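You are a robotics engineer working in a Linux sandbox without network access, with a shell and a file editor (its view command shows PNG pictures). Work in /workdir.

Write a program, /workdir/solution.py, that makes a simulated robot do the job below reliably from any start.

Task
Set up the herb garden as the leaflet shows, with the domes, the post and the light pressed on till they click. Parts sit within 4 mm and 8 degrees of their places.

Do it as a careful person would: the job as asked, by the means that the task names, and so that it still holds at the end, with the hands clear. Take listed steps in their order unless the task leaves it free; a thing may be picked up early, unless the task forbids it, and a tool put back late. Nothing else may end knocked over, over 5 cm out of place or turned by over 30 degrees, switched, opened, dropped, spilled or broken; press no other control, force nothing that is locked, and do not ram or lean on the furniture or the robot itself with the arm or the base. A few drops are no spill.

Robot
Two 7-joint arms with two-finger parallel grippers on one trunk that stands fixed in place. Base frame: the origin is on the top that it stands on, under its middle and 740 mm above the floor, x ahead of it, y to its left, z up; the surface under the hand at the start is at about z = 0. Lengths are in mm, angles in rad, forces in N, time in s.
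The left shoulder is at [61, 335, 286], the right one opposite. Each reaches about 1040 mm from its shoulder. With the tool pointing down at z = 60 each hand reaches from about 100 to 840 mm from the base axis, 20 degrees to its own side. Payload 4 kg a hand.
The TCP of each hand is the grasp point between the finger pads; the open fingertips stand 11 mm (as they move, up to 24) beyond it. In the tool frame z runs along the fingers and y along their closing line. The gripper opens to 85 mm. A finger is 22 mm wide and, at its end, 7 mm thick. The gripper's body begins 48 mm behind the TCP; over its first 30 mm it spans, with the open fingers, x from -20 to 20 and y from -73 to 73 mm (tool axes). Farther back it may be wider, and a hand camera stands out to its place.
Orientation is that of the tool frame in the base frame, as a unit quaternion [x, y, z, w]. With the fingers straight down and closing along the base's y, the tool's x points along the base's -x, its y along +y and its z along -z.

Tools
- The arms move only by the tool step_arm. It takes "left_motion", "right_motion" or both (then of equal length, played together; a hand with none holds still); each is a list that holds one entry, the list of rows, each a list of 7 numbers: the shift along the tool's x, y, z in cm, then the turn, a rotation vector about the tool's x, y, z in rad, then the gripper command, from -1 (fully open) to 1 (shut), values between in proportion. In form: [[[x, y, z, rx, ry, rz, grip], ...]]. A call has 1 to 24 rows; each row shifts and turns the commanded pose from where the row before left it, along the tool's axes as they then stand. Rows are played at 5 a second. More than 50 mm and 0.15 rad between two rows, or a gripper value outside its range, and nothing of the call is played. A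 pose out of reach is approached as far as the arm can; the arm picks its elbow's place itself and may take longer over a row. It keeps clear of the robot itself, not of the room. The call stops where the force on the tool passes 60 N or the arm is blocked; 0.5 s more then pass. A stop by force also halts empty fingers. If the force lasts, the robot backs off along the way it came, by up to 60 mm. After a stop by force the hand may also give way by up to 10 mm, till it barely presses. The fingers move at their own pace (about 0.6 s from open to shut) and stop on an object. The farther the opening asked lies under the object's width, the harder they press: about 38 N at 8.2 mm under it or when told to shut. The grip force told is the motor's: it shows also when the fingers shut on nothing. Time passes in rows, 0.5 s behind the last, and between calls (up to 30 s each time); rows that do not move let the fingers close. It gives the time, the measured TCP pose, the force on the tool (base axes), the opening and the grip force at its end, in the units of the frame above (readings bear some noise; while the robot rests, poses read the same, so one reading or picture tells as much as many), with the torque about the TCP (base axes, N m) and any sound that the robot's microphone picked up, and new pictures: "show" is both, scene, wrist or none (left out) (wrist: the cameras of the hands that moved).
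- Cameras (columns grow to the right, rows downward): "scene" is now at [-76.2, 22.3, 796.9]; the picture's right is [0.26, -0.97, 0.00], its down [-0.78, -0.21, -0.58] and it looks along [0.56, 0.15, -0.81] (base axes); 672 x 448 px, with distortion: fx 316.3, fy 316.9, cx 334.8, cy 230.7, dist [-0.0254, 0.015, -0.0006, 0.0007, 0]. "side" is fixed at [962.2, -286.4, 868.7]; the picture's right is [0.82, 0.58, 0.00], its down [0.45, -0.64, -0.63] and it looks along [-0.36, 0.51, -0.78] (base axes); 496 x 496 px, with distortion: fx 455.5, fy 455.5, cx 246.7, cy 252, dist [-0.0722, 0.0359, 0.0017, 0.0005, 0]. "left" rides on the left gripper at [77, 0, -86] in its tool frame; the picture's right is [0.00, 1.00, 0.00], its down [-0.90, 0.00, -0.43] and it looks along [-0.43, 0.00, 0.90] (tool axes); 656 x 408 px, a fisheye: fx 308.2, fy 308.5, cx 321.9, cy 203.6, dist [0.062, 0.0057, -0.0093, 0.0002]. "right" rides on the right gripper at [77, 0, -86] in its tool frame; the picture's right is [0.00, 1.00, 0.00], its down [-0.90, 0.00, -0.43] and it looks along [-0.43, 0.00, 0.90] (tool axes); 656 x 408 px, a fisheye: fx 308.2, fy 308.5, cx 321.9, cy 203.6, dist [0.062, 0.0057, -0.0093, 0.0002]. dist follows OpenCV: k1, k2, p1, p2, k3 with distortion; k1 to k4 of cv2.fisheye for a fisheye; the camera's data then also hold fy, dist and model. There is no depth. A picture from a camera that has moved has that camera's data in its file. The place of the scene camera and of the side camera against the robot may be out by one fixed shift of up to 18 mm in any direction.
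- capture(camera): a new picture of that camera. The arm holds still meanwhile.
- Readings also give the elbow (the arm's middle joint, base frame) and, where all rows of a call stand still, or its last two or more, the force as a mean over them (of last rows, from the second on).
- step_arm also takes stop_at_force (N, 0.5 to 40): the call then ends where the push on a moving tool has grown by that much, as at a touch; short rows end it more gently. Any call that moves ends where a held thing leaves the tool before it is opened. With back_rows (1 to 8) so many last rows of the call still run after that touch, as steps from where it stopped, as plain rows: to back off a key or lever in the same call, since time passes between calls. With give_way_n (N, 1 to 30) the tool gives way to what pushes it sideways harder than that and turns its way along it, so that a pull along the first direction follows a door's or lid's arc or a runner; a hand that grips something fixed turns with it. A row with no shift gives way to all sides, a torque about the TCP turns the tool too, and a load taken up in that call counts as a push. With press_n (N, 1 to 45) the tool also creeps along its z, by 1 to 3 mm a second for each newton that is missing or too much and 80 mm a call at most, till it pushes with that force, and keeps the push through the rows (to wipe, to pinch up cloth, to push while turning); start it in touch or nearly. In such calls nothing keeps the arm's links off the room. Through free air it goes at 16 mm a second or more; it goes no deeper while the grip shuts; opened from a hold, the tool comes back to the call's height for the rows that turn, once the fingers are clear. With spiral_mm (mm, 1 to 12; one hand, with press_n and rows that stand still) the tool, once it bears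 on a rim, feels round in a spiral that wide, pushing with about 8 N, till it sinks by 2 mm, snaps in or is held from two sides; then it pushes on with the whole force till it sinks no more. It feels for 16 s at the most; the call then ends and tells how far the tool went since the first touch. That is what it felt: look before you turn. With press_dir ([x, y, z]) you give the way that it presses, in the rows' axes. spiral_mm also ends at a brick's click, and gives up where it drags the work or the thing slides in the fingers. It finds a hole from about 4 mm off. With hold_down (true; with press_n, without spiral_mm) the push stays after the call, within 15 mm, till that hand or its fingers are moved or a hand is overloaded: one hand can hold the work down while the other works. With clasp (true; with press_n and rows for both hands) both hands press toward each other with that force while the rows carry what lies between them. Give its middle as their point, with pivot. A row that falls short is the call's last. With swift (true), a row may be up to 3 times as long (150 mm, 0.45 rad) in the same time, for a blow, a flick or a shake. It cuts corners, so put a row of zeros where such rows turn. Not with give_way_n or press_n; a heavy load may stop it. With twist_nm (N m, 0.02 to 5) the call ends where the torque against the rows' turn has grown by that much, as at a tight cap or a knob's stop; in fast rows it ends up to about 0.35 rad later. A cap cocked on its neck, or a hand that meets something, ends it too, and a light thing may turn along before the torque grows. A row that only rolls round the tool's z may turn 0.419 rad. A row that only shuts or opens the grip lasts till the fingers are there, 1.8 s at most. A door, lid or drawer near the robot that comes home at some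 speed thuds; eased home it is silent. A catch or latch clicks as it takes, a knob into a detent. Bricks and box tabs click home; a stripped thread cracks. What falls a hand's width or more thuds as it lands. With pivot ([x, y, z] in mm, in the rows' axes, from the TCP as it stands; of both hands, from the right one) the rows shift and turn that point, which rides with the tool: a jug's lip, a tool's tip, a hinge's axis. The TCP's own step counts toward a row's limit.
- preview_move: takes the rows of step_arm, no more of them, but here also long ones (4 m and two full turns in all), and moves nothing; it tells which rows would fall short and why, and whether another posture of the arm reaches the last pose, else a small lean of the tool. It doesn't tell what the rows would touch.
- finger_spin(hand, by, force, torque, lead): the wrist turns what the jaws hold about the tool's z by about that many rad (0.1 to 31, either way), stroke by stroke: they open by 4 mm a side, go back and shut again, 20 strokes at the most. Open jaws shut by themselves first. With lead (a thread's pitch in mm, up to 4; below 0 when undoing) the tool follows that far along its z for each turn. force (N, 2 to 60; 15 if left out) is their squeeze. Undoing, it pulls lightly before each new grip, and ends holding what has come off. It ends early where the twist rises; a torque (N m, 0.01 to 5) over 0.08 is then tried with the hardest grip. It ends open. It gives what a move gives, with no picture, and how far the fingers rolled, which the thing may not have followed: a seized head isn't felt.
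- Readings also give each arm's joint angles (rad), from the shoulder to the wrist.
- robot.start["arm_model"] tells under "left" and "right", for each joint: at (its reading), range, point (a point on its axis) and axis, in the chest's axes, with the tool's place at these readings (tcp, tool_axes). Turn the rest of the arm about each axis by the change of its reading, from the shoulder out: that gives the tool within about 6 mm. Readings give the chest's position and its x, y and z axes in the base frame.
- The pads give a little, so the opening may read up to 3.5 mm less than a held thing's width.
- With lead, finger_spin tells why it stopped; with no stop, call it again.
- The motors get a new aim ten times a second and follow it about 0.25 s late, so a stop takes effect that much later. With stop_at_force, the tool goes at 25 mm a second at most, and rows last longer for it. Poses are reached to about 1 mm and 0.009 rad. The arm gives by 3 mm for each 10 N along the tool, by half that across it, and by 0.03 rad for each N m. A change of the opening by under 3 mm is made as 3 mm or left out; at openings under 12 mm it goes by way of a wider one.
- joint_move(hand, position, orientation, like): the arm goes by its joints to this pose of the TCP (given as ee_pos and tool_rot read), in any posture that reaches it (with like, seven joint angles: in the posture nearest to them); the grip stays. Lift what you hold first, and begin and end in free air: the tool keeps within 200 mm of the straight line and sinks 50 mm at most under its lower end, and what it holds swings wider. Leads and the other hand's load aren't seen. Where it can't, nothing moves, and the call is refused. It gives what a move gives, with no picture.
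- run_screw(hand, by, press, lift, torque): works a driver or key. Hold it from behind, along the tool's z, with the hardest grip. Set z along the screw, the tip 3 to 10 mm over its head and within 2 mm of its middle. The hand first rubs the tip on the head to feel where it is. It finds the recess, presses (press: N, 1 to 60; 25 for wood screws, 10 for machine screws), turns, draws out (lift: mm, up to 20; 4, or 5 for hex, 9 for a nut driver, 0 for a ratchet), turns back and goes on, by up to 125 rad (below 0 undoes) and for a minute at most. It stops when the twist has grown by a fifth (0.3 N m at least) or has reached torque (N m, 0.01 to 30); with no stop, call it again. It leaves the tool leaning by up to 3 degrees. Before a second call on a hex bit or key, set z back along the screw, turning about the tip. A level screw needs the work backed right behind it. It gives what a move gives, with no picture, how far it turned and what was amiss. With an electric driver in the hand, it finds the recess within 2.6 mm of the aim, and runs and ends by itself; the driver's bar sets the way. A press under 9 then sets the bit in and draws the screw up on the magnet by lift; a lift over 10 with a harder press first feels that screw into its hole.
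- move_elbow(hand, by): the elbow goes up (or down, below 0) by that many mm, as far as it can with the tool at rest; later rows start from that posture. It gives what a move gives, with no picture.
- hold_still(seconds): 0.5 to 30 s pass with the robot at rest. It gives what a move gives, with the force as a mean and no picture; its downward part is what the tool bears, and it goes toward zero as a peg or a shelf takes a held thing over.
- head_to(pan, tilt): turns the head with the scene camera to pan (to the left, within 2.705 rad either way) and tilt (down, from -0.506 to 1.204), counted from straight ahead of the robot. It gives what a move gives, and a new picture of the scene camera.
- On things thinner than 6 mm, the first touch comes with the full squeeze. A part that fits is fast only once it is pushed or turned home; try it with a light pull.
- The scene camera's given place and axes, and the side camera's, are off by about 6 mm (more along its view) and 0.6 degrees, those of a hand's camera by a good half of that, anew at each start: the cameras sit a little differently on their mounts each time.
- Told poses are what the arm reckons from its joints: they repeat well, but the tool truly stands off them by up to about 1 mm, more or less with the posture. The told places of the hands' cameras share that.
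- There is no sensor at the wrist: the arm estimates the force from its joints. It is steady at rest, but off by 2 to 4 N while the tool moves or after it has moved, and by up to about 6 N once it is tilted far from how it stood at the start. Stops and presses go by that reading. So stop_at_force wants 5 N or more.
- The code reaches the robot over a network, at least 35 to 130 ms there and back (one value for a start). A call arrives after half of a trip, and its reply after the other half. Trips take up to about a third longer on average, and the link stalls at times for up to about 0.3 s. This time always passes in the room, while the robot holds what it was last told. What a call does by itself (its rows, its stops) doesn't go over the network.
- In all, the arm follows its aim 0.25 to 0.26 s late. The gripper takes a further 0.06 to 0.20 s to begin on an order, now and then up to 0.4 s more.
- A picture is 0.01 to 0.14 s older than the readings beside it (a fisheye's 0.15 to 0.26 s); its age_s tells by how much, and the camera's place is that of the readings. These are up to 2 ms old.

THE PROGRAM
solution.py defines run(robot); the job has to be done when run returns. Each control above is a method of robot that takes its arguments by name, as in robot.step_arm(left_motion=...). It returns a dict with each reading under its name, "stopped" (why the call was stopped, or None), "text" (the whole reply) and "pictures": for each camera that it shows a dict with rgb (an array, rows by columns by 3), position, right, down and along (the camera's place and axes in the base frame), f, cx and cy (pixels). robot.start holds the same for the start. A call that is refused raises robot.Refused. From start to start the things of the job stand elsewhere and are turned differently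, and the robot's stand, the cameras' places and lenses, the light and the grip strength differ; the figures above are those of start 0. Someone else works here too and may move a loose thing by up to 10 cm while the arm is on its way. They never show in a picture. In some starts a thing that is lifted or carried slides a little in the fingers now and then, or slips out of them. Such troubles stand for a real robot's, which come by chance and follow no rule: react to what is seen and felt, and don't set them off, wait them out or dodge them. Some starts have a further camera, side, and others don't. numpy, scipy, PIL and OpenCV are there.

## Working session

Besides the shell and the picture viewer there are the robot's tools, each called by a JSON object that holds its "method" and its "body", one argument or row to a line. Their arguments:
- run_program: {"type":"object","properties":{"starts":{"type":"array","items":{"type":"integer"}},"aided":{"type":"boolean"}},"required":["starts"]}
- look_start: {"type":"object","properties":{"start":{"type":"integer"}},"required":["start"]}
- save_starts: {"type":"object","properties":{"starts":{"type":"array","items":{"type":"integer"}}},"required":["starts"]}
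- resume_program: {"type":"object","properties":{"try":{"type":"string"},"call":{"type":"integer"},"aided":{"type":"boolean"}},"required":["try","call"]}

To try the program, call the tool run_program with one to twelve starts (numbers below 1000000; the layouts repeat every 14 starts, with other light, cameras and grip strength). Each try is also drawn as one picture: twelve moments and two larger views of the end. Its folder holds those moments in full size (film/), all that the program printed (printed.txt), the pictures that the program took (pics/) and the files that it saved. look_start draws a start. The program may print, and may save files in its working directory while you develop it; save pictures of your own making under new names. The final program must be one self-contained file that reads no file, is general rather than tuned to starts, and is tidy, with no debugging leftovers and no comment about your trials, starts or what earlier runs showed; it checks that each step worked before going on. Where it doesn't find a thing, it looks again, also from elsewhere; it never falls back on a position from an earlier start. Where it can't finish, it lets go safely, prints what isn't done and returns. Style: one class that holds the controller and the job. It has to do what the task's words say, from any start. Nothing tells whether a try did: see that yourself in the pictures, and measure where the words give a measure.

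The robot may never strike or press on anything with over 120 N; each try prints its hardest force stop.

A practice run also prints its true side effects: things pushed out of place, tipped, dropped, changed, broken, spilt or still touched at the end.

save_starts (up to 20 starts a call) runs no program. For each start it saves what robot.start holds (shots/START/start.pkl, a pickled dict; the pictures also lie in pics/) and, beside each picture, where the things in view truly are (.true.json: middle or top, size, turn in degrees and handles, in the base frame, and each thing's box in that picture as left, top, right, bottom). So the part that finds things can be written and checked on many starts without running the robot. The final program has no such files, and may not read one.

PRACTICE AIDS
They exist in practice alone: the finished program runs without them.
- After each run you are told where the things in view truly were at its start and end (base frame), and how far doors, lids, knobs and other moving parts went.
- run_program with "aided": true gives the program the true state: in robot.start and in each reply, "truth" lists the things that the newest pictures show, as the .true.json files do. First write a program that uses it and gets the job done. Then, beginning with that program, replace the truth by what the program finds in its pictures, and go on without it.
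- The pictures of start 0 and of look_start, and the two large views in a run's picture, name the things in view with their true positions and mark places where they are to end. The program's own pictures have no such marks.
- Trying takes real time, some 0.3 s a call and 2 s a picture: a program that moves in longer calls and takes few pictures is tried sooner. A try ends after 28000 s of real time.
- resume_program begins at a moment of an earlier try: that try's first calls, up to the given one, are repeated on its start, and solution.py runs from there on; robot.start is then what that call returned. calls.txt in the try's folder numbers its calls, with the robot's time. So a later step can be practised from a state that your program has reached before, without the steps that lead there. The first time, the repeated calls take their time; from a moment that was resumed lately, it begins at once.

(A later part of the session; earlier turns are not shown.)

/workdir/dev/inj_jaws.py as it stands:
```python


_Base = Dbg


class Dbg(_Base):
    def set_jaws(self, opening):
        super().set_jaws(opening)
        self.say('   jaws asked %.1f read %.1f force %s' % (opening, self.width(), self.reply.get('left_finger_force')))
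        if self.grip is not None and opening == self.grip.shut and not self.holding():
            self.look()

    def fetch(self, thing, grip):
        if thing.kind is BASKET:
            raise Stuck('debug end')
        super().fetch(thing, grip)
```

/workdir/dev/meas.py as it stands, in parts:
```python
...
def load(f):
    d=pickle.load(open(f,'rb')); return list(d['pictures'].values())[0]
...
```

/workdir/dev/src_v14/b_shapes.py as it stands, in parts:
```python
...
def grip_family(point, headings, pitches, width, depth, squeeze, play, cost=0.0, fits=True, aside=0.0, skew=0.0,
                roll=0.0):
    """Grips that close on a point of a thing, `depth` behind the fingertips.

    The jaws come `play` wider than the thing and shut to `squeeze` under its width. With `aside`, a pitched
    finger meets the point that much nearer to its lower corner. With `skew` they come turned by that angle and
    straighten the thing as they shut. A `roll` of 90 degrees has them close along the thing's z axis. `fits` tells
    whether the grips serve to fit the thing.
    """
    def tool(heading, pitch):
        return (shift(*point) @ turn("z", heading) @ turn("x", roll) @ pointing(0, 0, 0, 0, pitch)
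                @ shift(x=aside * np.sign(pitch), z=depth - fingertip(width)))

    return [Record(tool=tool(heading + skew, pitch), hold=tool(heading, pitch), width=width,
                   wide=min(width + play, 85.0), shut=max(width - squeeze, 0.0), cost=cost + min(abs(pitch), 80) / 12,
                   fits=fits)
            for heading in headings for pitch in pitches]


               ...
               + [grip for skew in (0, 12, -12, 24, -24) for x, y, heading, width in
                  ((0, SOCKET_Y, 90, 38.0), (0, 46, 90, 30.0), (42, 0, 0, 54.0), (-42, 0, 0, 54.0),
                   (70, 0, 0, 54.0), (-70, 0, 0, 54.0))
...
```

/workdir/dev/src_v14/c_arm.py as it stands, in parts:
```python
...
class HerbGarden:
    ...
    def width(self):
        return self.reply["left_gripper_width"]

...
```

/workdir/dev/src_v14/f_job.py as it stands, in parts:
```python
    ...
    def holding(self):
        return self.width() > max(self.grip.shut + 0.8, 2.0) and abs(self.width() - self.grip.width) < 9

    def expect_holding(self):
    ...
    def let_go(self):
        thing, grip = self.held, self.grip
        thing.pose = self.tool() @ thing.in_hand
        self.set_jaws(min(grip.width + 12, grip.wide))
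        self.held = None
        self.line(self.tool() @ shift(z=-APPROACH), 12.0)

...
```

```bash
cd /workdir && cp dev/final_v14.py solution.py && for s in 175 147; do echo == $s; grep -E "FETCH|jaws|Setback|in hand|SETDOWN" runs/066_start$s/log.txt | cut -c1-200; ls runs/066_start$s/pics | tail -22 | tr '\n' ' '; done
```

```text
== 175
  64.1 FETCH deck at [811.3 190.4  21.5] tilt 0.0 yaw -78.1 | err [-0.4 -0.1 -0.5] true tilt 0 yaw -78 grip at [-43.   -3.5  38.3] lean 8 head 12 w 5.0
 107.4    jaws asked 0.0 read 4.8 force 27.1
 109.8   in hand v14 agree 0.89/137 w 4.8 [-0.4 -0.   0. ] [ 0.5  0.6 -0. ] deck at [810.  190.9  66.5] tilt 0.6 yaw -78.1 | err [-0.6  0.4 -0.5] true tilt 1 yaw -78
 116.9   in hand v16 agree 0.87/136 w 4.8 [-0.3 -0.  -0.2] [0.1 0.  0. ] deck at [606.9 221.8 119.1] tilt 0.2 yaw -81.3 | err [-0.7  0.4  0.1] true tilt 0 yaw -81
 124.5    jaws asked 17.0 read 16.7 force 0.0
 141.2 FETCH light at [1011.8  206.6   23.1] tilt 7.6 yaw 132.5 | err [0.2 1.1 0. ] true tilt 7 yaw 132 grip at [ 0.  67.2 23.9] lean 53 head 18 w 30.0
 160.0    jaws asked 0.0 read 41.1 force 28.6
 162.5    jaws asked 80.0 read 80.3 force 0.1
Setback: the fingers missed the light
 187.0 FETCH light at [1018.3  213.9   22. ] tilt 7.9 yaw 122.9 | err [-0.3  0.4  0. ] true tilt 8 yaw 123 grip at [ 0.  66.1 25.2] lean 48 head 10 w 30.0
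 228.3    jaws asked 0.0 read 40.7 force 29.3
 230.8    jaws asked 80.0 read 80.3 force 0.0
Setback: the fingers missed the light
 254.9 FETCH light at [1022.1  216.9   20.8] tilt 4.0 yaw 113.9 | err [-3.6 -0.6  1.8] true tilt 6 yaw 112 grip at [ 0.  93.9 23.4] lean 59 head 19 w 38.0
 272.4    jaws asked 0.0 read 38.1 force 29.1
 274.8   in hand v38 agree 0.80/133 w 38.1 [ 2.3 -0.   1.9] [-1.1 -2.2 -0.3] light at [1024.6  217.    64.3] tilt 5.5 yaw 112.3 | err [-0.   0.5  0.3] true tilt 6 yaw 112
 274.8 SETDOWN [954.4 255.4  10. ] 69
 281.5   in hand v39 agree 0.85/133 w 38.1 [ 0.1 -0.1  0.2] [-0.2 -0.2 -0.1] light at [926.9 266.3  65.4] tilt 0.3 yaw 68.7 | err [ 0.2 -0.2  0.4] true tilt 0 yaw 69
 287.7    jaws asked 50.0 read 49.5 force 0.0
136_left.json 136_left.png 140_left.json 140_left.png 148_left.json 148_left.png 151_left.json 151_left.png 156_left.json 156_left.png 159_left.json 159_left.png 164_left.json 164_left.png 167_left.json 167_left.png 175_left.json 175_left.png 179_left.json 179_left.png 186_left.json 186_left.png == 147
  63.7 FETCH deck at [810.3 188.   21.5] tilt 0.0 yaw -78.2 | err [-0.3 -0.4 -0.5] true tilt 0 yaw -78 grip at [-43.   -3.5  38.3] lean 8 head 12 w 5.0
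 104.7    jaws asked 0.0 read 4.7 force 39.0
 107.1   in hand v14 agree 0.89/142 w 4.7 [-0.2 -0.1 -0.4] [0.3 0.1 0.1] deck at [809.6 188.1  65.8] tilt 0.5 yaw -78.0 | err [ 0.1 -1.3 -0.2] true tilt 0 yaw -78
 114.3   in hand v16 agree 0.87/143 w 4.7 [0.1 0.  0.3] [ 0.3 -0.1  0.1] deck at [605.1 220.3 118.3] tilt 0.4 yaw -81.7 | err [ 0.5 -0.1  0.3] true tilt 0 yaw -82
 124.2    jaws asked 17.0 read 16.8 force 0.0
 140.9 FETCH light at [1011.2  203.4   23.1] tilt 7.4 yaw 132.3 | err [0.6 0.1 0. ] true tilt 7 yaw 132 grip at [ 0.  67.2 23.9] lean 54 head 17 w 30.0
 158.8    jaws asked 0.0 read 41.3 force 40.1
 161.2    jaws asked 80.0 read 80.3 force 0.1
Setback: the fingers missed the light
 185.5 FETCH light at [1017.8  210.2   21.8] tilt 7.8 yaw 122.6 | err [ 0.3 -0.2 -0.2] true tilt 8 yaw 123 grip at [ 0.  66.1 25.2] lean 48 head 9 w 30.0
 226.5    jaws asked 0.0 read 41.3 force 40.5
 229.0    jaws asked 80.0 read 80.3 force 0.0
Setback: the fingers missed the light
 252.9 FETCH light at [1021.8  214.7   19.7] tilt 3.3 yaw 115.0 | err [-2.8 -1.7  0.7] true tilt 6 yaw 113 grip at [ 0.  93.9 23.4] lean 60 head 20 w 38.0
 270.3    jaws asked 0.0 read 37.8 force 40.6
 272.7   in hand v38 agree 0.81/134 w 37.8 [ 2.9 -0.1  0.9] [-0.3 -3.  -0.5] light at [1025.3  214.8   61.8] tilt 4.9 yaw 113.1 | err [ 0.7 -1.6 -0.2] true tilt 6 yaw 113
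 272.7 SETDOWN [813.1 231.9  10. ] 28
 285.3   in hand v39 agree 0.86/134 w 37.8 [ 0.4  0.  -0.7] [-0.2 -0.3 -0.1] light at [797.4 258.4  65.1] tilt 0.6 yaw 28.5 | err [-0.2 -1.  -1.9] true tilt 1 yaw 29
 290.8    jaws asked 50.0 read 50.3 force 0.0
134_left.json 134_left.png 138_left.json 138_left.png 146_left.json 146_left.png 149_left.json 149_left.png 154_left.json 154_left.png 157_left.json 157_left.png 162_left.json 162_left.png 165_left.json 165_left.png 170_left.json 170_left.png 175_left.json 175_left.png 182_left.json 182_left.png 
```

```bash
cd /workdir && grep -n "" runs/066_start147/calls.txt | awk '$2>155 && $2<163' ; python - <<'EOF'
import pickle,glob,numpy as np
from PIL import Image
ims=[]
for f in sorted(glob.glob('runs/066_start147/v0*.pkl')):
    d=pickle.load(open(f,'rb'))
    if 39<d['w']<43 or 37<d['w']<39: print(f,d['w']); ims.append(d['pictures']['left']['rgb'])
Image.fromarray(np.hstack(ims[:2]).astype('uint8')).save('/workdir/dev/missed.png')
EOF
```

```text
85:85 155.7 s hold_still
86:86 155.7 s capture
87:87 157.2 s step_arm
88:88 158.8 s step_arm
89:89 159.8 s hold_still
90:90 159.8 s capture
91:91 161.2 s step_arm
92:92 162.8 s hold_still
runs/066_start147/v024.pkl 41.3
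runs/066_start147/v031.pkl 41.3
runs/066_start147/v038.pkl 37.8
runs/066_start147/v039.pkl 37.8
```

View /workdir/dev/missed.png

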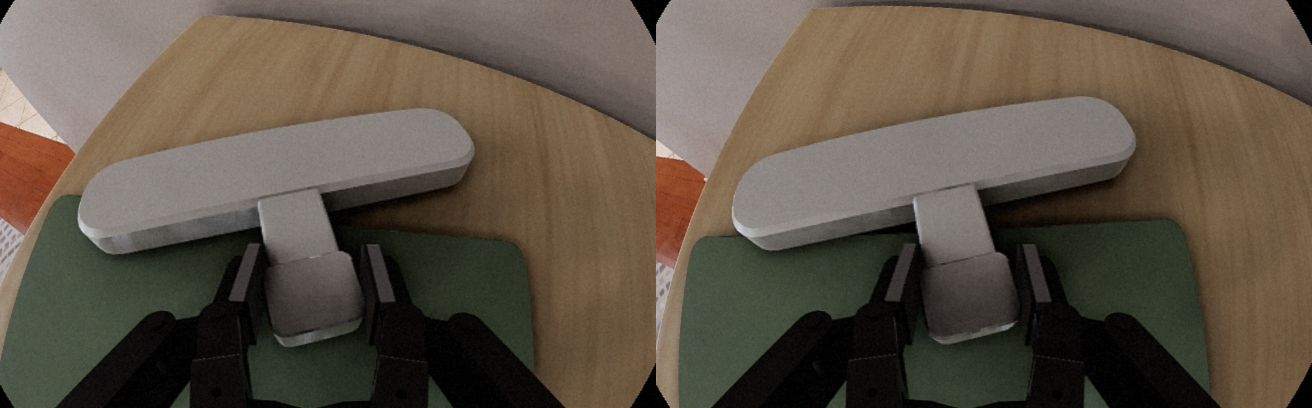

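```bash
cd /workdir && cat runs/064_start167/printed.txt runs/065_start177/printed.txt | cut -c1-400; echo; grep -l "blocked" runs/*/log.txt | tail; for f in $(grep -l "blocked" runs/*/log.txt | tail -3); do echo == $f; grep -n "Setback.*blocked" -B5 -A6 $f | cut -c1-260 | head -40; done
```

```text
Setback: moved: tank
Setback: stopped in row 4 (left hand): the held thing left the tool; the commanded pose is now the measured one
Setback: stopped in row 4 (left hand): the arm was blocked; the commanded pose is now the measured one
Setback: the plug doesn't go in
The herb garden is set up.
Setback: stopped in row 4 (left hand): the arm was blocked; the commanded pose is now the measured one
The herb garden is set up.

runs/032_start79/log.txt
runs/034_start93/log.txt
runs/040_start111/log.txt
runs/046_start121/log.txt
runs/047_start125/log.txt
runs/049_start139/log.txt
runs/051_start153/log.txt
runs/053_start135/log.txt
runs/055_start139/log.txt
runs/062_start163/log.txt
== runs/053_start135/log.txt
46- 224.9 choose 7.8s cost 22.6 spot
47- 224.9 FETCH light at [1012.7  240.7   21. ] tilt 0.0 yaw -99.3 | err [-0.   0.1 -0. ] true tilt 0 yaw -99 grip at [-0.  54.1 24.7] lean 56 head -9 w 38.0
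48- 236.5   follow v28 True agree 0.85->0.91/66 moved [-0.9 -0.2 -0.1] 0.1 light at [1011.7  240.5   21. ] tilt 0.1 yaw -99.3 | err [-1.  -0.  -0.1] true tilt 0 yaw -99
49- 239.7   follow v29 True agree 0.89->0.89/41 moved [-0.  -0.1 -0. ] 0.1 light at [1011.7  240.5   21. ] tilt 0.1 yaw -99.2 | err [-1.  -0.1 -0.1] true tilt 0 yaw -99
50- 244.4      {} [1026.4  238.4   39.8] F [ 0.8  0.4 -0.4] w 38.0 stopped in row 4 (left hand): the arm was blocked; the commanded pose is now the measured  
51:Setback: stopped in row 4 (left hand): the arm was blocked; the commanded pose is now the measured one
52- 249.4 SETDOWN [812.  248.9  10. ] -96
53- 257.2   in hand v30 agree 0.76/28 w 38.0 [-0.6 -0.   0. ] [-0.3  1.3  0.6] light at [842.8 245.4  56.4] tilt 1.3 yaw -96.5 | err [-0.9  0.8  1.4] true tilt 4 yaw -96
54- 260.0      {'stop_at_force': 5} [866.  243.2  40.5] F [ 0.  -0.6 -0.4] w 38.0 stopped in row 3 (left hand): the force on the tool changed by as much as was asked; the c 
55- 264.7   follow v31 True agree 0.83->0.93/68 moved [ 0.7 -1.  -0. ] 0.9 light at [843.8 244.5  21. ] tilt 0.0 yaw -95.0 | err [-0.9 -0.  -0. ] true tilt 0 yaw -95
56- 264.7 choose 0.3s cost 3.5 
57- 264.7 choose 6.0s cost 3.4 
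== runs/055_start139/log.txt
46- 215.3 choose 3.2s cost 62.8 spot
47- 215.3 FETCH light at [1008.7  199.3   21. ] tilt 0.0 yaw -89.1 | err [-0.6  0.1 -0. ] true tilt 0 yaw -89 grip at [-0.  54.1 24.7] lean 56 head 1 w 38.0
48- 225.4   follow v28 True agree 0.87->0.92/65 moved [-0.7 -0.7 -0.1] 0.1 light at [1007.9  198.6   20.9] tilt 0.0 yaw -89.2 | err [-1.4 -0.7 -0.1] true tilt 0 yaw -89
49- 229.4   follow v29 True agree 0.90->0.90/42 moved [ 0.1  0.2 -0. ] 0.1 light at [1008.1  198.8   20.9] tilt 0.0 yaw -89.3 | err [-1.2 -0.5 -0.1] true tilt 0 yaw -89
50- 235.9      {} [1023.5  200.9   45. ] F [ 0.8 -0.3 -0.5] w 38.0 stopped in row 4 (left hand): the arm was blocked; the commanded pose is now the measured  
51:Setback: stopped in row 4 (left hand): the arm was blocked; the commanded pose is now the measured one
52- 240.6 SETDOWN [866.3 223.   10. ] -151
53- 249.3   in hand v30 agree 0.88/28 w 38.0 [ 0.4 -0.1  0.2] [-0.4  0.9  0.3] light at [883.2 195.1  73.1] tilt 0.9 yaw -151.3 | err [-1.1  0.8 -0.9] true tilt 1 yaw -151
54- 252.9      {'stop_at_force': 5} [892.9 175.7  34. ] F [1.8 1.5 0.9] w 38.0 stopped in row 4 (left hand): the force on the tool changed by as much as was asked; the c 
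55- 257.5   follow v31 True agree 0.90->0.93/74 moved [-0.5  0.1 -0.1] 0.3 light at [881.2 196.   20.9] tilt 0.1 yaw -151.0 | err [-1.1  0.7 -0.1] true tilt 0 yaw -151
56- 257.5 choose 6.0s cost 13.2 spot
57- 257.5 FETCH light at [881.2 196.   20.9] tilt 0.1 yaw -151.0 | err [-1.1  0.7 -0.1] true tilt 0 yaw -151 grip at [50.7 -0.  25.9] lean 25 head 29 w 54.0
== runs/062_start163/log.txt
37- 142.9 choose 2.7s cost 22.5 spot
38- 142.9 FETCH light at [1012.1  238.9   21. ] tilt 0.0 yaw -99.4 | err [-0.3  0.  -0. ] true tilt 0 yaw -99 grip at [-0.  54.1 24.7] lean 56 head -9 w 38.0
39- 153.8   follow v22 True agree 0.84->0.90/62 moved [-1.  -0.2 -0.1] 0.0 light at [1011.2  238.7   20.9] tilt 0.0 yaw -99.3 | err [-1.3 -0.2 -0.1] true tilt 0 yaw -99
40- 156.9   follow v23 True agree 0.89->0.88/42 moved [ 0.1  0.5 -0. ] 0.4 light at [1011.2  239.    20.9] tilt 0.0 yaw -99.7 | err [-1.2  0.1 -0.1] true tilt 0 yaw -99
41- 161.7      {} [1026.4  235.1   45. ] F [ 0.2  1.3 -2.3] w 37.9 stopped in row 4 (left hand): the arm was blocked; the commanded pose is now the measured  
42:Setback: stopped in row 4 (left hand): the arm was blocked; the commanded pose is now the measured one
43- 166.5 SETDOWN [812.  248.9  10. ] -96
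44- 173.0   in hand v24 agree 0.83/23 w 37.9 [ 0.2 -0.   0.4] [ 0.2  0.6 -0.1] light at [841.6 246.3  56.2] tilt 0.3 yaw -95.5 | err [-0.9  0.4  0.1] true tilt 0 yaw -96
45- 176.2      {'stop_at_force': 5} [865.3 243.4  33.8] F [-0.5  1.2 -1.6] w 37.9 stopped in row 4 (left hand): the force on the tool changed by as much as was asked; the c 
46- 181.2   follow v25 True agree 0.88->0.93/66 moved [ 0.8  0.2 -0.1] 0.1 light at [842.8 245.1  20.9] tilt 0.1 yaw -96.0 | err [-1.7  0.2 -0.1] true tilt 0 yaw -96
47- 181.2 choose 0.1s cost 3.0 
48- 181.2 choose 2.5s cost 1.0 
```

```bash
cd /workdir && sed -n 1900,2135p dev/final_v14.py
```

```text
    def confirm(self, thing):
        """Makes sure that a part that has just been let go is in its seat."""
        view = self.look()
        offset = self.check(view, thing)
        thing.pose = offset @ thing.pose
        there = self.follow([thing], [view], IN_SEAT, 0.45 if thing.clicked else 0.6)
        thing.pose = inverse(offset) @ thing.pose
        if not (there and self.take_seat(thing)):
            self.lose(thing, fell=True)

    def press_from_above(self, thing):
        """Presses a part that is in its seat with the shut fingers till it clicks."""
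        top = apply(thing.pose, [thing.kind.button])[0]
        heading, tilt = (grid.ravel() for grid in np.meshgrid(np.arange(0, 360, 15), [0, 10, 20]))
        tools = pointing(*top, heading, tilt) @ shift(z=-fingertip(0.0) - 1)
        cost = self.rate(thing, tools, [Record(width=0.0, wide=0.0)] * len(tools), LIFT) + tilt
        if not np.isfinite(cost).any():
            raise Setback("the " + thing.kind.name + " can't be pressed")
        self.travel(shift(z=LIFT) @ tools[cost.argmin()], 0.0)
        tool = self.check(self.look()) @ tools[cost.argmin()]
        self.settle(shift(z=thing.kind.entry) @ tool)
        self.line(shift(z=-4) @ tool, 3.0, stop_at_force=6)
        self.press(10, 6)
        if self.tool()[2, 3] < tool[2, 3] + thing.kind.inside and not thing.clicked:
            self.press(thing.kind.push + 10, 8)
        silent = not thing.clicked
        self.press(3, 4)
        if silent and self.tool()[2, 3] < tool[2, 3] - 0.3:  # it was home already
            thing.clicked = True
        self.line(shift(z=LIFT) @ self.tool(), 12.0)
        self.garden_measured = False
        if not thing.clicked:
            self.unseat(thing)
            raise Setback("the " + thing.kind.name + " doesn't click")

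    # ------------------------------------------------------------ the job

    def list_seats(self):
        """The places of the parts in the leaflet's order, each given on the part that carries it."""
        def seat(part, carrier, *offset):
            return Record(kind=part, carrier=carrier, offset=shift(*offset), thing=None)

        tank = Record(thing=self.tank)
        deck, post = seat(DECK, tank, 0, 0, 72), seat(POST, tank, 0, SOCKET_Y, 50)
        baskets = [seat(BASKET, deck, x, 0, -29) for x in HOLES]
        return ([deck] + baskets + [seat(PLUG, basket, 0, 0, 3) for basket in baskets]
                + [seat(DOME, basket, 0, 0, 43) for basket in baskets] + [post, seat(LIGHT, post, 0, -SOCKET_Y, 182)])

    def seat_poses(self, seat):
        """All the poses that a part may have in a seat."""
        carrier = seat.carrier.thing.pose if seat.carrier.thing else self.seat_poses(seat.carrier)[0]
        turns = AROUND if seat.kind.round else (0, 180) if seat.kind is DECK else (0,)
        return carrier @ seat.offset @ turn("z", np.array(turns))

    def free_seats(self, part):
        return [seat for seat in self.seats if seat.kind is part and seat.thing is None]

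    def free_poses(self, part):
        return np.concatenate([self.seat_poses(seat) for seat in self.free_seats(part)])

    def due(self):
        """The kind of part that comes next in the leaflet."""
        return next((seat.kind for seat in self.seats if seat.thing is None), None)

    def take_seat(self, thing):
        """Counts a thing as fitted if it is in a free seat; one that has yet to click may stand a little high."""
        for seat in self.seats:
            if seat.kind is thing.kind and seat.thing is None and seat.carrier.thing:
                poses = self.seat_poses(seat)
                pose = poses[apart(poses, thing.pose)[1].argmin()]
                error = inverse(pose) @ thing.pose
                foot = apply(error, [thing.kind.foot])[0] - thing.kind.foot
                high = thing.kind.entry if thing.kind.button else 3.5
                if np.linalg.norm(foot[:2]) < 3.5 and -3.5 < foot[2] < high and lean(error) < 7 and (
                        thing.kind.round or abs(heading_of(error)) < 6):
                    seat.thing, thing.seated, thing.pose = thing, True, pose
                    self.garden_measured &= thing.kind not in (DECK, DOME, POD, LIGHT) and self.due() is not DOME
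                    return True
        return False

    def unseat(self, thing):
        """Takes a thing and what it carries off the list of those fitted, so that they are looked for again.

        A basket with its dome clicked on counts from then on as a single thing, a pod.
        """
        seat = next(seat for seat in self.seats if seat.thing is thing)
        if thing.kind is DOME and thing.clicked:
            seat, thing = seat.carrier, seat.carrier.thing
        carried = [other for other in self.seats if other.carrier is seat and other.thing]
        if any(other.kind is DOME and other.thing.clicked for other in carried):
            seat.kind = thing.kind = POD
        for other in carried:
            if thing.kind is POD:
                self.seats.remove(other)
                self.things.remove(other.thing)
            else:
                self.unseat(other.thing)
        seat.thing, thing.seated = None, False
        self.lose(thing, fell=True)

    def choose(self, part):
        """The loose thing of a kind to take next, with its plan if there is any; the awkward ones go first."""
        loose, plans = [thing for thing in self.of_kind(part) if not thing.seated], []
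        for thing in sorted(loose, key=lambda thing: -lean(thing.pose)):
            plan = self.plan_or_none(thing)
            if plan and plan.spot is None:
                return thing, plan
            if plan:
                plans.append((thing, plan))
        return plans[0] if plans else (loose[self.chance.integers(len(loose))], None)

    def take_next(self):
        """Picks up the next part. The light is moved into reach early, while the arm can still pass low."""
        early = self.due() is BASKET and self.light_tries > 0
        thing, plan = self.choose(LIGHT if early else self.due())
        self.light_tries -= early
        if early and plan and plan.spot is None:
            self.light_tries = 0
        elif plan is None:
            self.make_room(thing)
        else:
            if thing.kind is LIGHT and plan.spot is None:
                self.measure_post()
            self.fetch(thing, plan.grip)

    def deliver(self):
        """Takes the held thing to a free seat, or else to a spot where it can be gripped anew."""
        self.tries_left -= 1
        if self.tries_left < 0:
            return self.put_back() if self.tries_left > -4 else self.lower()
        thing = self.held
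        measured = Record(**{**vars(self.grip), "hold": inverse(thing.in_hand)})
        free, poses = self.free_seats(thing.kind), self.free_poses(thing.kind)
        if self.grip.fits and thing.kind is self.due() and self.misses < 2:
            as_planned = max(apart(measured.hold, self.grip.hold)) < 3.5
            for grip in [measured, self.grip] if as_planned else [measured]:
                cost, which = self.fitting_costs(thing, [grip], poses)
                if np.isfinite(cost[0]):
                    number, index = divmod(which[0], len(poses) // len(free))
                    return self.insert(free[number], index)
        try:
            spot = self.plan_spot(thing, poses, [(0.0, measured)]).spot
        except Setback:
            self.tries_left = 0
            raise
        self.set_down(spot)

    def advance(self):
        """Does the next piece of the job; returns False once there is none."""
        if self.table is None:
            self.park_right_hand()
            self.survey()
        if self.missing():
            if self.held and self.held.kind is DECK:  # it hides most of the view
                self.put_back()
            self.search()
        for thing in self.things:
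            if not thing.seated and thing is not self.held:
                self.take_seat(thing)
        unpressed = [thing for thing in self.garden()[1:] if thing.kind.button and not thing.clicked]
        if not self.garden_measured:
            self.review()
        elif self.held:
            self.deliver()
        elif unpressed:
            self.press_from_above(unpressed[0])
        elif self.due():
            self.take_next()
        else:
            return False
        return True

    def review(self):
        """Measures the garden and how its open baskets sit, and makes sure that no part has left its seat."""
        views = self.measure_garden()
        if len(self.garden()) == 2:
            self.fit(self.garden(), views, [FLAT, FLAT], (2.5, 2))
        self.garden_measured = True
        for seat in self.seats:
            agreement, shown = self.agreement([seat.thing], views) if seat.thing else (1, 0)
            if shown > 30 and agreement < 0.35:
                self.unseat(seat.thing)
                self.garden_measured = False
                raise Setback("the " + seat.kind.name + " has left its seat")
        for seat in self.free_seats(DOME) if self.due() is DOME else ():
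            basket = seat.carrier.thing
            basket.pose = self.seat_poses(seat.carrier)[0]
            self.fit([basket], views, [PLAY], (3, 2, 1.5))

    def measure_post(self):
        """Finds where the top of the fitted post is, which the light will hide."""
        post = self.of_kind(POST)[0]
        views = self.look_from(self.vantages(apply(post.pose, [POST.button])[0] - [0, 0, 25], 3, 110.0))
        if not self.follow([thing for thing in self.garden() if thing is not post], views, STEADY):
            self.lose(self.tank)
            raise Setback("the tank has been moved")
        post.pose = self.seat_poses(self.seats[-2])[0]
        self.fit([post], views, [(0.5, 0.5, 0.5, 0.7, 0.7, 1.5)], (4, 2.5, 1.5, 1.5), [post.pose @ shift(z=15)])

    def recover(self):
        """Gets the hand clear after a setback, and gives up for lost what is no longer in it."""
        if self.aim is not None:
            self.failed_aims.append(self.aim)
        self.wait(1.0)
        if self.held and not self.holding():
            self.held.pose = self.tool() @ self.held.in_hand
            self.lose(self.held, fell=True)
            self.held = None
            self.set_jaws(self.grip.wide)
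        self.rise()

    def attempt(self, step):
        """Runs a step and returns what it returns; after a setback, gets clear and returns True."""
        try:
            return step()
        except Stuck as stuck:
            print("Stopping:", stuck)
            return False
        except (Setback, self.robot.Refused, ValueError) as setback:
            print("Setback:", setback)
            return step == self.recover or self.attempt(self.recover) is not False

    def run(self):
        fewest, tries = len(self.seats), 0
        while tries < 30 and self.attempt(self.advance):
            free = sum(seat.thing is None for seat in self.seats)
            fewest, tries = (free, 0) if free < fewest else (fewest, tries + 1)
        for step in (self.put_back, self.put_back, self.lower, lambda: self.travel(PARKED)):
            self.attempt(step)
        undone = [seat.kind.name for seat in self.seats
                  if seat.thing is None or seat.kind.button and not seat.thing.clicked]
        print("Not done: " + ", ".join(undone) if undone else "The herb garden is set up.")


def run(robot):
    HerbGarden(robot).run()
```

```bash
cd /workdir && sed -i 's/(0, 46, 90, 30.0)/(0, 46, 90, 35.0)/' dev/src/b_shapes.py && diff -r dev/src dev/src_v14; dev/mk.sh dev/inj_jaws.py && echo built
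```

```text
diff -r dev/src/b_shapes.py dev/src_v14/b_shapes.py
151c151
<                   ((0, SOCKET_Y, 90, 38.0), (0, 46, 90, 35.0), (42, 0, 0, 54.0), (-42, 0, 0, 54.0),
---
>                   ((0, SOCKET_Y, 90, 38.0), (0, 46, 90, 30.0), (42, 0, 0, 54.0), (-42, 0, 0, 54.0),
built
```

{"method": "run_program", "body": {
  "starts": [175,147,133,161,119],
  "aided": true
}}

```text
start 175: the program ran to its end; ended at 267 s after 140 calls; force stops 0; side effects: none; picture: runs/067_start175/film.png
truly, at the start (base frame, mm): herb garden tank middle [591.0, 218.0, 39.0], turned 99.0 degrees; grow deck middle [812.0, 189.0, 22.0], turned -78.0 degrees; grow basket middle [384.0, 300.0, 36.0], turned 100.0 degrees; peat plug middle [231.0, 289.0, 38.0], turned -8.0 degrees; grow basket middle [394.0, 222.0, 36.0], turned 141.0 degrees; peat plug middle [305.0, 197.0, 38.0], turned 175.0 degrees; grow basket middle [371.0, 145.0, 36.0], turned 170.0 degrees; peat plug middle [316.0, 362.0, 28.0], turned -108.0 degrees; grow dome middle [194.0, 365.0, 23.0], turned 137.0 degrees; grow dome middle [235.0, 176.0, 25.0], turned -77.0 degrees; grow dome middle [145.0, 59.0, 20.0], turned 104.0 degrees; lamp post middle [180.0, 209.0, 24.0], turned -5.0 degrees; grow light middle [1012.0, 204.0, 23.0], turned 132.0 degrees; herb garden leaflet middle [517.0, -100.0, 133.0], turned 178.0 degrees; herb garden parts board middle [283.0, 199.0, 12.0], turned 175.0 degrees
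truly, at the end (base frame, mm): herb garden tank middle [591.0, 218.0, 39.0], turned 99.0 degrees; grow deck middle [606.0, 220.0, 84.0], turned -81.0 degrees; grow basket middle [384.0, 300.0, 36.0], turned 100.0 degrees; peat plug middle [231.0, 289.0, 38.0], turned -8.0 degrees; grow basket middle [394.0, 222.0, 36.0], turned 141.0 degrees; peat plug middle [305.0, 197.0, 38.0], turned 175.0 degrees; grow basket middle [371.0, 145.0, 36.0], turned 170.0 degrees; peat plug middle [316.0, 362.0, 28.0], turned -108.0 degrees; grow dome middle [194.0, 365.0, 23.0], turned 137.0 degrees; grow dome middle [235.0, 176.0, 25.0], turned -77.0 degrees; grow dome middle [145.0, 59.0, 20.0], turned 104.0 degrees; lamp post middle [180.0, 209.0, 24.0], turned -5.0 degrees; grow light middle [846.0, 165.0, 21.0], turned 99.0 degrees; herb garden leaflet middle [517.0, -100.0, 133.0], turned 178.0 degrees
Setback: the deck slipped out
Stopping: debug end
Not done: basket, basket, basket, plug, plug, plug, dome, dome, dome, post, light | sim 267 real 382

start 147: the program ran to its end; ended at 193 s after 103 calls; force stops 0; side effects: none; picture: runs/067_start147/film.png
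truly, at the start (base frame, mm): herb garden tank middle [591.0, 218.0, 39.0], turned 99.0 degrees; grow deck middle [812.0, 189.0, 22.0], turned -78.0 degrees; grow basket middle [384.0, 300.0, 36.0], turned 100.0 degrees; peat plug middle [231.0, 289.0, 38.0], turned -8.0 degrees; grow basket middle [394.0, 222.0, 36.0], turned 141.0 degrees; peat plug middle [305.0, 197.0, 38.0], turned 175.0 degrees; grow basket middle [371.0, 145.0, 36.0], turned 170.0 degrees; peat plug middle [316.0, 362.0, 28.0], turned -108.0 degrees; grow dome middle [194.0, 365.0, 23.0], turned 137.0 degrees; grow dome middle [235.0, 176.0, 25.0], turned -77.0 degrees; grow dome middle [145.0, 59.0, 20.0], turned 104.0 degrees; lamp post middle [180.0, 209.0, 24.0], turned -5.0 degrees; grow light middle [1012.0, 204.0, 23.0], turned 132.0 degrees; herb garden leaflet middle [517.0, -100.0, 133.0], turned 178.0 degrees; herb garden parts board middle [283.0, 199.0, 12.0], turned 175.0 degrees
truly, at the end (base frame, mm): herb garden tank middle [591.0, 218.0, 39.0], turned 99.0 degrees; grow deck middle [607.0, 220.0, 84.0], turned -81.0 degrees; grow basket middle [384.0, 300.0, 36.0], turned 100.0 degrees; peat plug middle [231.0, 289.0, 38.0], turned -8.0 degrees; grow basket middle [394.0, 222.0, 36.0], turned 141.0 degrees; peat plug middle [305.0, 197.0, 38.0], turned 175.0 degrees; grow basket middle [371.0, 145.0, 36.0], turned 170.0 degrees; peat plug middle [316.0, 362.0, 28.0], turned -108.0 degrees; grow dome middle [194.0, 365.0, 23.0], turned 137.0 degrees; grow dome middle [235.0, 176.0, 25.0], turned -77.0 degrees; grow dome middle [145.0, 59.0, 20.0], turned 104.0 degrees; lamp post middle [180.0, 209.0, 24.0], turned -5.0 degrees; grow light middle [821.0, 182.0,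 21.0], turned 102.0 degrees; herb garden leaflet middle [517.0, -100.0, 133.0], turned 178.0 degrees
Stopping: debug end
Not done: basket, basket, basket, plug, plug, plug, dome, dome, dome, post, light | sim 193 real 259

start 133: the program ran to its end; ended at 222 s after 106 calls; force stops 0; side effects: none; picture: runs/067_start133/film.png
truly, at the start (base frame, mm): herb garden tank middle [591.0, 218.0, 39.0], turned 99.0 degrees; grow deck middle [812.0, 189.0, 22.0], turned -78.0 degrees; grow basket middle [384.0, 300.0, 36.0], turned 100.0 degrees; peat plug middle [231.0, 289.0, 38.0], turned -8.0 degrees; grow basket middle [394.0, 222.0, 36.0], turned 141.0 degrees; peat plug middle [305.0, 197.0, 38.0], turned 175.0 degrees; grow basket middle [371.0, 145.0, 36.0], turned 170.0 degrees; peat plug middle [316.0, 362.0, 28.0], turned -108.0 degrees; grow dome middle [194.0, 365.0, 23.0], turned 137.0 degrees; grow dome middle [235.0, 176.0, 25.0], turned -77.0 degrees; grow dome middle [145.0, 59.0, 20.0], turned 104.0 degrees; lamp post middle [180.0, 209.0, 24.0], turned -5.0 degrees; grow light middle [1012.0, 204.0, 23.0], turned 132.0 degrees; herb garden leaflet middle [517.0, -100.0, 133.0], turned 178.0 degrees; herb garden parts board middle [283.0, 199.0, 12.0], turned 175.0 degrees
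truly, at the end (base frame, mm): herb garden tank middle [590.0, 220.0, 39.0], turned 100.0 degrees; grow deck middle [606.0, 223.0, 84.0], turned -80.0 degrees; grow basket middle [384.0, 300.0, 36.0], turned 100.0 degrees; peat plug middle [231.0, 289.0, 38.0], turned -8.0 degrees; grow basket middle [394.0, 222.0, 36.0], turned 141.0 degrees; peat plug middle [305.0, 197.0, 38.0], turned 175.0 degrees; grow basket middle [371.0, 145.0, 36.0], turned 170.0 degrees; peat plug middle [316.0, 362.0, 28.0], turned -108.0 degrees; grow dome middle [194.0, 365.0, 23.0], turned 137.0 degrees; grow dome middle [235.0, 176.0, 25.0], turned -77.0 degrees; grow dome middle [145.0, 59.0, 20.0], turned 104.0 degrees; lamp post middle [180.0, 209.0, 24.0], turned -5.0 degrees; grow light middle [801.0, 182.0, 21.0], turned 35.0 degrees; herb garden leaflet middle [517.0, -100.0, 133.0], turned 178.0 degrees
Stopping: debug end
Not done: basket, basket, basket, plug, plug, plug, dome, dome, dome, post, light | sim 222 real 289

start 161: the program ran to its end; ended at 287 s after 141 calls; force stops 0; side effects: none; picture: runs/067_start161/film.png
truly, at the start (base frame, mm): herb garden tank middle [591.0, 218.0, 39.0], turned 99.0 degrees; grow deck middle [812.0, 189.0, 22.0], turned -78.0 degrees; grow basket middle [384.0, 300.0, 36.0], turned 100.0 degrees; peat plug middle [231.0, 289.0, 38.0], turned -8.0 degrees; grow basket middle [394.0, 222.0, 36.0], turned 141.0 degrees; peat plug middle [305.0, 197.0, 38.0], turned 175.0 degrees; grow basket middle [371.0, 145.0, 36.0], turned 170.0 degrees; peat plug middle [316.0, 362.0, 28.0], turned -108.0 degrees; grow dome middle [194.0, 365.0, 23.0], turned 137.0 degrees; grow dome middle [235.0, 176.0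, 25.0], turned -77.0 degrees; grow dome middle [145.0, 59.0, 20.0], turned 104.0 degrees; lamp post middle [180.0, 209.0, 24.0], turned -5.0 degrees; grow light middle [1012.0, 204.0, 23.0], turned 132.0 degrees; herb garden leaflet middle [517.0, -100.0, 133.0], turned 178.0 degrees; herb garden parts board middle [283.0, 199.0, 12.0], turned 175.0 degrees
truly, at the end (base frame, mm): herb garden tank middle [591.0, 218.0, 39.0], turned 99.0 degrees; grow deck middle [607.0, 221.0, 84.0], turned -81.0 degrees; grow basket middle [384.0, 300.0, 36.0], turned 100.0 degrees; peat plug middle [231.0, 289.0, 38.0], turned -8.0 degrees; grow basket middle [394.0, 222.0, 36.0], turned 141.0 degrees; peat plug middle [305.0, 197.0, 38.0], turned 175.0 degrees; grow basket middle [371.0, 145.0, 36.0], turned 170.0 degrees; peat plug middle [316.0, 362.0, 28.0], turned -108.0 degrees; grow dome middle [194.0, 365.0, 23.0], turned 137.0 degrees; grow dome middle [235.0, 176.0, 25.0], turned -77.0 degrees; grow dome middle [145.0, 59.0, 20.0], turned 104.0 degrees; lamp post middle [180.0, 209.0, 24.0], turned -5.0 degrees; grow light middle [829.0, 235.0, 21.0], turned 116.0 degrees; herb garden leaflet middle [517.0, -100.0, 133.0], turned 178.0 degrees
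Setback: no spot to set the light down
Stopping: debug end
Not done: basket, basket, basket, plug, plug, plug, dome, dome, dome, post, light | sim 287 real 495

start 119: the program ran to its end; ended at 298 s after 153 calls; force stops 0; side effects: none; picture: runs/067_start119/film.png
truly, at the start (base frame, mm): herb garden tank middle [591.0, 217.0, 39.0], turned 99.0 degrees; grow deck middle [812.0, 189.0, 22.0], turned -78.0 degrees; grow basket middle [384.0, 300.0, 36.0], turned 100.0 degrees; peat plug middle [231.0, 289.0, 38.0], turned -8.0 degrees; grow basket middle [394.0, 222.0, 36.0], turned 141.0 degrees; peat plug middle [305.0, 197.0, 38.0], turned 175.0 degrees; grow basket middle [371.0, 145.0, 36.0], turned 170.0 degrees; peat plug middle [317.0, 362.0, 28.0], turned -108.0 degrees; grow dome middle [194.0, 365.0, 23.0], turned 137.0 degrees; grow dome middle [235.0, 176.0, 25.0], turned -77.0 degrees; grow dome middle [145.0, 58.0, 20.0], turned 104.0 degrees; lamp post middle [180.0, 208.0, 24.0], turned -5.0 degrees; grow light middle [1012.0, 204.0, 23.0], turned 132.0 degrees; herb garden leaflet middle [517.0, -101.0, 133.0], turned 178.0 degrees; herb garden parts board middle [283.0, 199.0, 12.0], turned 175.0 degrees
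truly, at the end (base frame, mm): herb garden tank middle [591.0, 217.0, 39.0], turned 99.0 degrees; grow deck middle [607.0, 220.0, 84.0], turned -81.0 degrees; grow basket middle [384.0, 300.0, 36.0], turned 100.0 degrees; peat plug middle [231.0, 289.0, 38.0], turned -8.0 degrees; grow basket middle [394.0, 222.0, 36.0], turned 141.0 degrees; peat plug middle [305.0, 197.0, 38.0], turned 175.0 degrees; grow basket middle [371.0, 145.0, 36.0], turned 170.0 degrees; peat plug middle [317.0, 362.0, 28.0], turned -108.0 degrees; grow dome middle [194.0, 365.0, 23.0], turned 137.0 degrees; grow dome middle [235.0, 176.0, 25.0], turned -77.0 degrees; grow dome middle [145.0, 58.0, 20.0], turned 104.0 degrees; lamp post middle [180.0, 208.0, 24.0], turned -5.0 degrees; grow light middle [850.0, 150.0, 21.0], turned 116.0 degrees; herb garden leaflet middle [517.0, -101.0, 133.0], turned 178.0 degrees
Setback: the arm doesn't get to its pose
Setback: no spot to set the light down
Stopping: debug end
Not done: basket, basket, basket, plug, plug, plug, dome, dome, dome, post, light | sim 298 real 534
```

```bash
cd /workdir && cp dev/final_v14.py solution.py && for s in 175 147 133 161 119; do echo == $s; grep -E "FETCH|jaws|Setback|in hand|SETDOWN|PUT BACK|choose" runs/067_start$s/log.txt | grep -v " deck at" | cut -c1-215; done
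```

```text
== 175
  63.5 choose 0.4s cost 1.4 
 104.6    jaws asked 0.0 read 4.8 force 27.2
Setback: the deck slipped out
 115.4    jaws asked 31.0 read 30.8 force 0.1
 138.2 choose 0.1s cost 0.5 
 183.4    jaws asked 0.0 read 4.8 force 26.9
 201.3    jaws asked 17.0 read 16.7 force 0.2
 218.0 choose 4.5s cost 25.3 spot
 218.0 FETCH light at [1011.7  206.5   23.1] tilt 7.6 yaw 132.5 | err [0.1 1.  0.1] true tilt 7 yaw 132 grip at [87.1 -0.  23.2] lean 50 head -18 w 54.0
 235.7    jaws asked 0.0 read 60.5 force 27.3
 238.6   in hand v32 agree 0.61/116 w 57.6 [ 0.6 -2.8  9.7] [-17.6 -11.8   5.2] light at [1019.3  204.8   49. ] tilt 20.2 yaw 137.0 | err [ 0.7  0.3 -1. ] true tilt 20 yaw 137
 238.6 SETDOWN [875.9 168.9  10. ] 97
 246.5   in hand v33 agree 0.60/102 w 56.1 [2.6 0.5 3.9] [  3.3 -13.6  -2.4] light at [851.4 165.4  48.2] tilt 13.6 yaw 101.2 | err [ 0.8 -1.1 -1.8] true tilt 15 yaw 102
 254.1    jaws asked 66.0 read 66.9 force 0.2
 256.7 choose 0.3s cost 1.7 
 256.7 choose 4.1s cost 0.3 
== 147
  63.9 choose 0.3s cost 1.4 
 105.0    jaws asked 0.0 read 4.7 force 38.7
 124.5    jaws asked 17.0 read 16.8 force 0.1
 141.3 choose 3.4s cost 25.4 spot
 141.3 FETCH light at [1011.2  203.7   23. ] tilt 7.5 yaw 132.3 | err [ 0.6  0.3 -0.1] true tilt 7 yaw 132 grip at [87.1 -0.  23.2] lean 50 head -18 w 54.0
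 158.6    jaws asked 0.0 read 58.9 force 40.8
 161.5   in hand v24 agree 0.60/117 w 56.6 [ 0.5 -2.4 10.5] [-15.  -11.1   2.2] light at [1023.4  203.4   48. ] tilt 20.1 yaw 141.0 | err [-0.2 -0.1 -1. ] true tilt 20 yaw 141
 161.5 SETDOWN [848.7 184.3  10. ] 99
 170.3   in hand v25 agree 0.62/98 w 53.8 [5.1 3.1 2.7] [  6.3 -14.5   0.4] light at [827.8 179.5  47.5] tilt 14.2 yaw 106.3 | err [ 0.1 -1.9 -1.6] true tilt 15 yaw 106
 178.8    jaws asked 66.0 read 65.5 force 0.1
 181.4 choose 0.2s cost 1.7 
 181.4 choose 3.2s cost 0.3 
== 133
  67.2 choose 0.2s cost 1.4 
 110.9    jaws asked 0.0 read 4.8 force 42.9
 149.8    jaws asked 17.0 read 16.8 force 0.1
 167.3 choose 5.2s cost 24.8 spot
 167.3 FETCH light at [1011.   206.4   23.5] tilt 7.1 yaw 132.3 | err [0.3 0.8 0.5] true tilt 7 yaw 132 grip at [ 0.  66.7 23.6] lean 54 head 17 w 35.0
 187.5    jaws asked 0.0 read 40.8 force 44.7
 190.3   in hand v24 agree 0.72/137 w 40.8 [4.6 4.  6.7] [14.  -1.  -5.6] light at [1019.   207.4   67.2] tilt 8.9 yaw 123.0 | err [ 2.4 -4.3  1.2] true tilt 8 yaw 121
 190.3 SETDOWN [814.3 157.1  10. ] 37
 203.3   in hand v25 agree 0.75/136 w 40.8 [-0.6 -0.1 -0.4] [-0.3  0.1  0. ] light at [795.3 181.6  65.1] tilt 0.2 yaw 36.9 | err [-3.3 -2.1  0.1] true tilt 2 yaw 35
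 210.4    jaws asked 47.0 read 47.2 force 0.2
 213.2 choose 0.6s cost 2.0 
 213.2 choose 4.6s cost 0.3 
== 161
  71.3 choose 0.1s cost 1.4 
 112.9    jaws asked 0.0 read 4.8 force 28.7
 129.9    jaws asked 17.0 read 16.8 force 0.1
 148.2 choose 3.0s cost 25.4 spot
 148.2 FETCH light at [1011.5  202.2   22.8] tilt 7.4 yaw 132.3 | err [ 0.1  0.3 -0.3] true tilt 7 yaw 132 grip at [87.1 -0.  23.2] lean 50 head -18 w 54.0
 167.9    jaws asked 0.0 read 59.1 force 31.0
 170.8   in hand v24 agree 0.60/117 w 56.8 [ 1.2 -3.   9.6] [-16.3 -11.9   3.5] light at [1023.2  201.5   49.2] tilt 20.2 yaw 139.1 | err [-0.2 -0.4 -0.9] true tilt 20 yaw 139
Setback: no spot to set the light down
 178.9 PUT BACK
 185.5    jaws asked 66.0 read 66.4 force 0.1
 215.4 choose 2.6s cost 17.1 spot
 215.4 FETCH light at [1044.5  211.7   19.9] tilt 4.6 yaw 154.5 | err [ 0.2 -0.2  0.9] true tilt 4 yaw 155 grip at [60.1 -0.  22.1] lean 58 head -21 w 54.0
 262.2    jaws asked 0.0 read 52.1 force 30.7
 264.6   in hand v31 agree 0.79/86 w 52.1 [0.3 0.2 1.2] [-0.2 -1.1 -0.6] light at [1044.1  211.4   62.5] tilt 5.8 yaw 154.5 | err [-0.3 -0.5 -0.6] true tilt 5 yaw 154
 264.6 SETDOWN [856.4 245.7  10. ] 116
 270.7   in hand v32 agree 0.88/86 w 52.1 [-0.6  0.1  0.4] [-0.2  0.7  0.2] light at [829.7 232.   66.5] tilt 0.7 yaw 116.2 | err [ 0.3 -0.9 -0.5] true tilt 1 yaw 116
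 276.0    jaws asked 66.0 read 66.4 force 0.1
 278.6 choose 0.2s cost 1.8 
 278.6 choose 2.3s cost 0.3 
== 119
  62.7 choose 0.1s cost 1.4 
 104.7    jaws asked 0.0 read 4.8 force 41.6
 125.4    jaws asked 17.0 read 16.8 force 0.1
 142.0 choose 2.7s cost 25.3 spot
 142.0 FETCH light at [1013.6  205.2   23.3] tilt 7.5 yaw 132.4 | err [ 0.3 -0.6  0.3] true tilt 7 yaw 132 grip at [87.1 -0.  23.2] lean 50 head -18 w 54.0
 161.0    jaws asked 0.0 read 56.1 force 43.2
 163.5   in hand v24 agree 0.62/110 w 54.9 [ 2.9 -0.4  9.8] [-10.3 -10.8   2.2] light at [1031.2  207.1   47.2] tilt 18.6 yaw 145.1 | err [ 0.  -1.7 -0.8] true tilt 19 yaw 145
 163.5 SETDOWN [848.7 184.3  10. ] 99
 171.9   in hand v25 agree 0.63/98 w 52.8 [2.9 1.4 3.1] [  6.1 -13.2  -1. ] light at [828.5 180.4  45.8] tilt 13.2 yaw 105.7 | err [ 0.2 -1.4 -1.2] true tilt 14 yaw 106
Setback: the arm doesn't get to its pose
Setback: no spot to set the light down
 189.1 PUT BACK
 198.7    jaws asked 66.0 read 66.3 force 0.2
 226.1 choose 2.2s cost 17.4 spot
 226.1 FETCH light at [1050.7  218.3   19.1] tilt 4.3 yaw 157.3 | err [ 0.4 -0.5  0.1] true tilt 4 yaw 157 grip at [60.1 -0.  22.1] lean 58 head -19 w 54.0
 272.6    jaws asked 0.0 read 51.9 force 43.7
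 275.1   in hand v32 agree 0.80/85 w 51.9 [-0.   0.1  0.7] [-0.  -0.5 -0.4] light at [1050.   217.2   62.5] tilt 4.8 yaw 157.0 | err [-0.2 -1.6 -1.5] true tilt 4 yaw 157
 275.1 SETDOWN [878.8 163.6  10. ] 115
 281.2   in hand v33 agree 0.87/85 w 51.9 [-0.6  0.2  0.4] [-0.3  0.7  0.2] light at [851.3 149.9  65.2] tilt 0.7 yaw 115.3 | err [ 0.1 -1.9 -1.8] true tilt 1 yaw 115
 286.1    jaws asked 66.0 read 66.0 force 0.0
 288.7 choose 0.2s cost 3.3 
 288.7 choose 2.5s cost 0.3 
```

```bash
cd /workdir && cp dev/src_v14/b_shapes.py dev/src/b_shapes.py && python - <<'EOF'
def sub(path, old, new):
    s = open(path).read()
    assert s.count(old) == 1, (path, old, s.count(old))
    open(path, 'w').write(s.replace(old, new))
sub('dev/src/b_shapes.py', """                   fits=fits)
            for heading in headings""", """                   fits=fits, slack=9 + abs(skew) / 5)
            for heading in headings""")
sub('dev/src/b_shapes.py', """    straighten the thing as they shut. A `roll` of 90 degrees has them close along the thing's z axis. `fits` tells
    whether the grips serve to fit the thing.
""", """    straighten the thing as they shut, or hold it by its corners, for which their opening has more slack. A `roll` of
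    90 degrees has them close along the thing's z axis. `fits` tells whether the grips serve to fit the thing.
""")
sub('dev/src/f_job.py', "abs(self.width() - self.grip.width) < 9\n", "abs(self.width() - self.grip.width) < self.grip.slack\n")
sub('dev/src/f_job.py', "self.set_jaws(min(grip.width + 12, grip.wide))", "self.set_jaws(min(max(grip.width, self.width()) + 12, grip.wide))")
EOF
diff -r dev/src_v14 dev/src; grep -n "self.grip *=\|Record(.*width" dev/src/*.py | cut -c1-170; dev/mk.sh dev/inj_jaws.py && echo built && cat dev/src/*.py | awk 'length>120' | wc -l
```

```text
diff -r dev/src_v14/b_shapes.py dev/src/b_shapes.py
98,99c98,99
<     straighten the thing as they shut. A `roll` of 90 degrees has them close along the thing's z axis. `fits` tells
<     whether the grips serve to fit the thing.
---
>     straighten the thing as they shut, or hold it by its corners, for which their opening has more slack. A `roll` of
>     90 degrees has them close along the thing's z axis. `fits` tells whether the grips serve to fit the thing.
107c107
<                    fits=fits)
---
>                    fits=fits, slack=9 + abs(skew) / 5)
diff -r dev/src_v14/f_job.py dev/src/f_job.py
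17c17
<         return self.width() > max(self.grip.shut + 0.8, 2.0) and abs(self.width() - self.grip.width) < 9
---
>         return self.width() > max(self.grip.shut + 0.8, 2.0) and abs(self.width() - self.grip.width) < self.grip.slack
86c86
<         self.set_jaws(min(grip.width + 12, grip.wide))
---
>         self.set_jaws(min(max(grip.width, self.width()) + 12, grip.wide))
dev/src/b_shapes.py:105:    return [Record(tool=tool(heading + skew, pitch), hold=tool(heading, pitch), width=width,
dev/src/c_arm.py:23:        self.grip = None
dev/src/d1_look.py:51:        view = Record(told=told, lens=lens, tool=tool, width=width, plain=picture["rgb"])
dev/src/e_plan.py:130:        fingers = [Record(width=0.0, wide=0.0)] * len(tilt)
dev/src/f_job.py:52:        self.grip = grip
dev/src/f_job.py:187:        drop = float(self.release_height(Record(hold=inverse(thing.in_hand), width=self.grip.width), pose,
dev/src/f_job.py:229:        cost = self.rate(thing, tools, [Record(width=0.0, wide=0.0)] * len(tools), LIFT) + tilt
built
0
```

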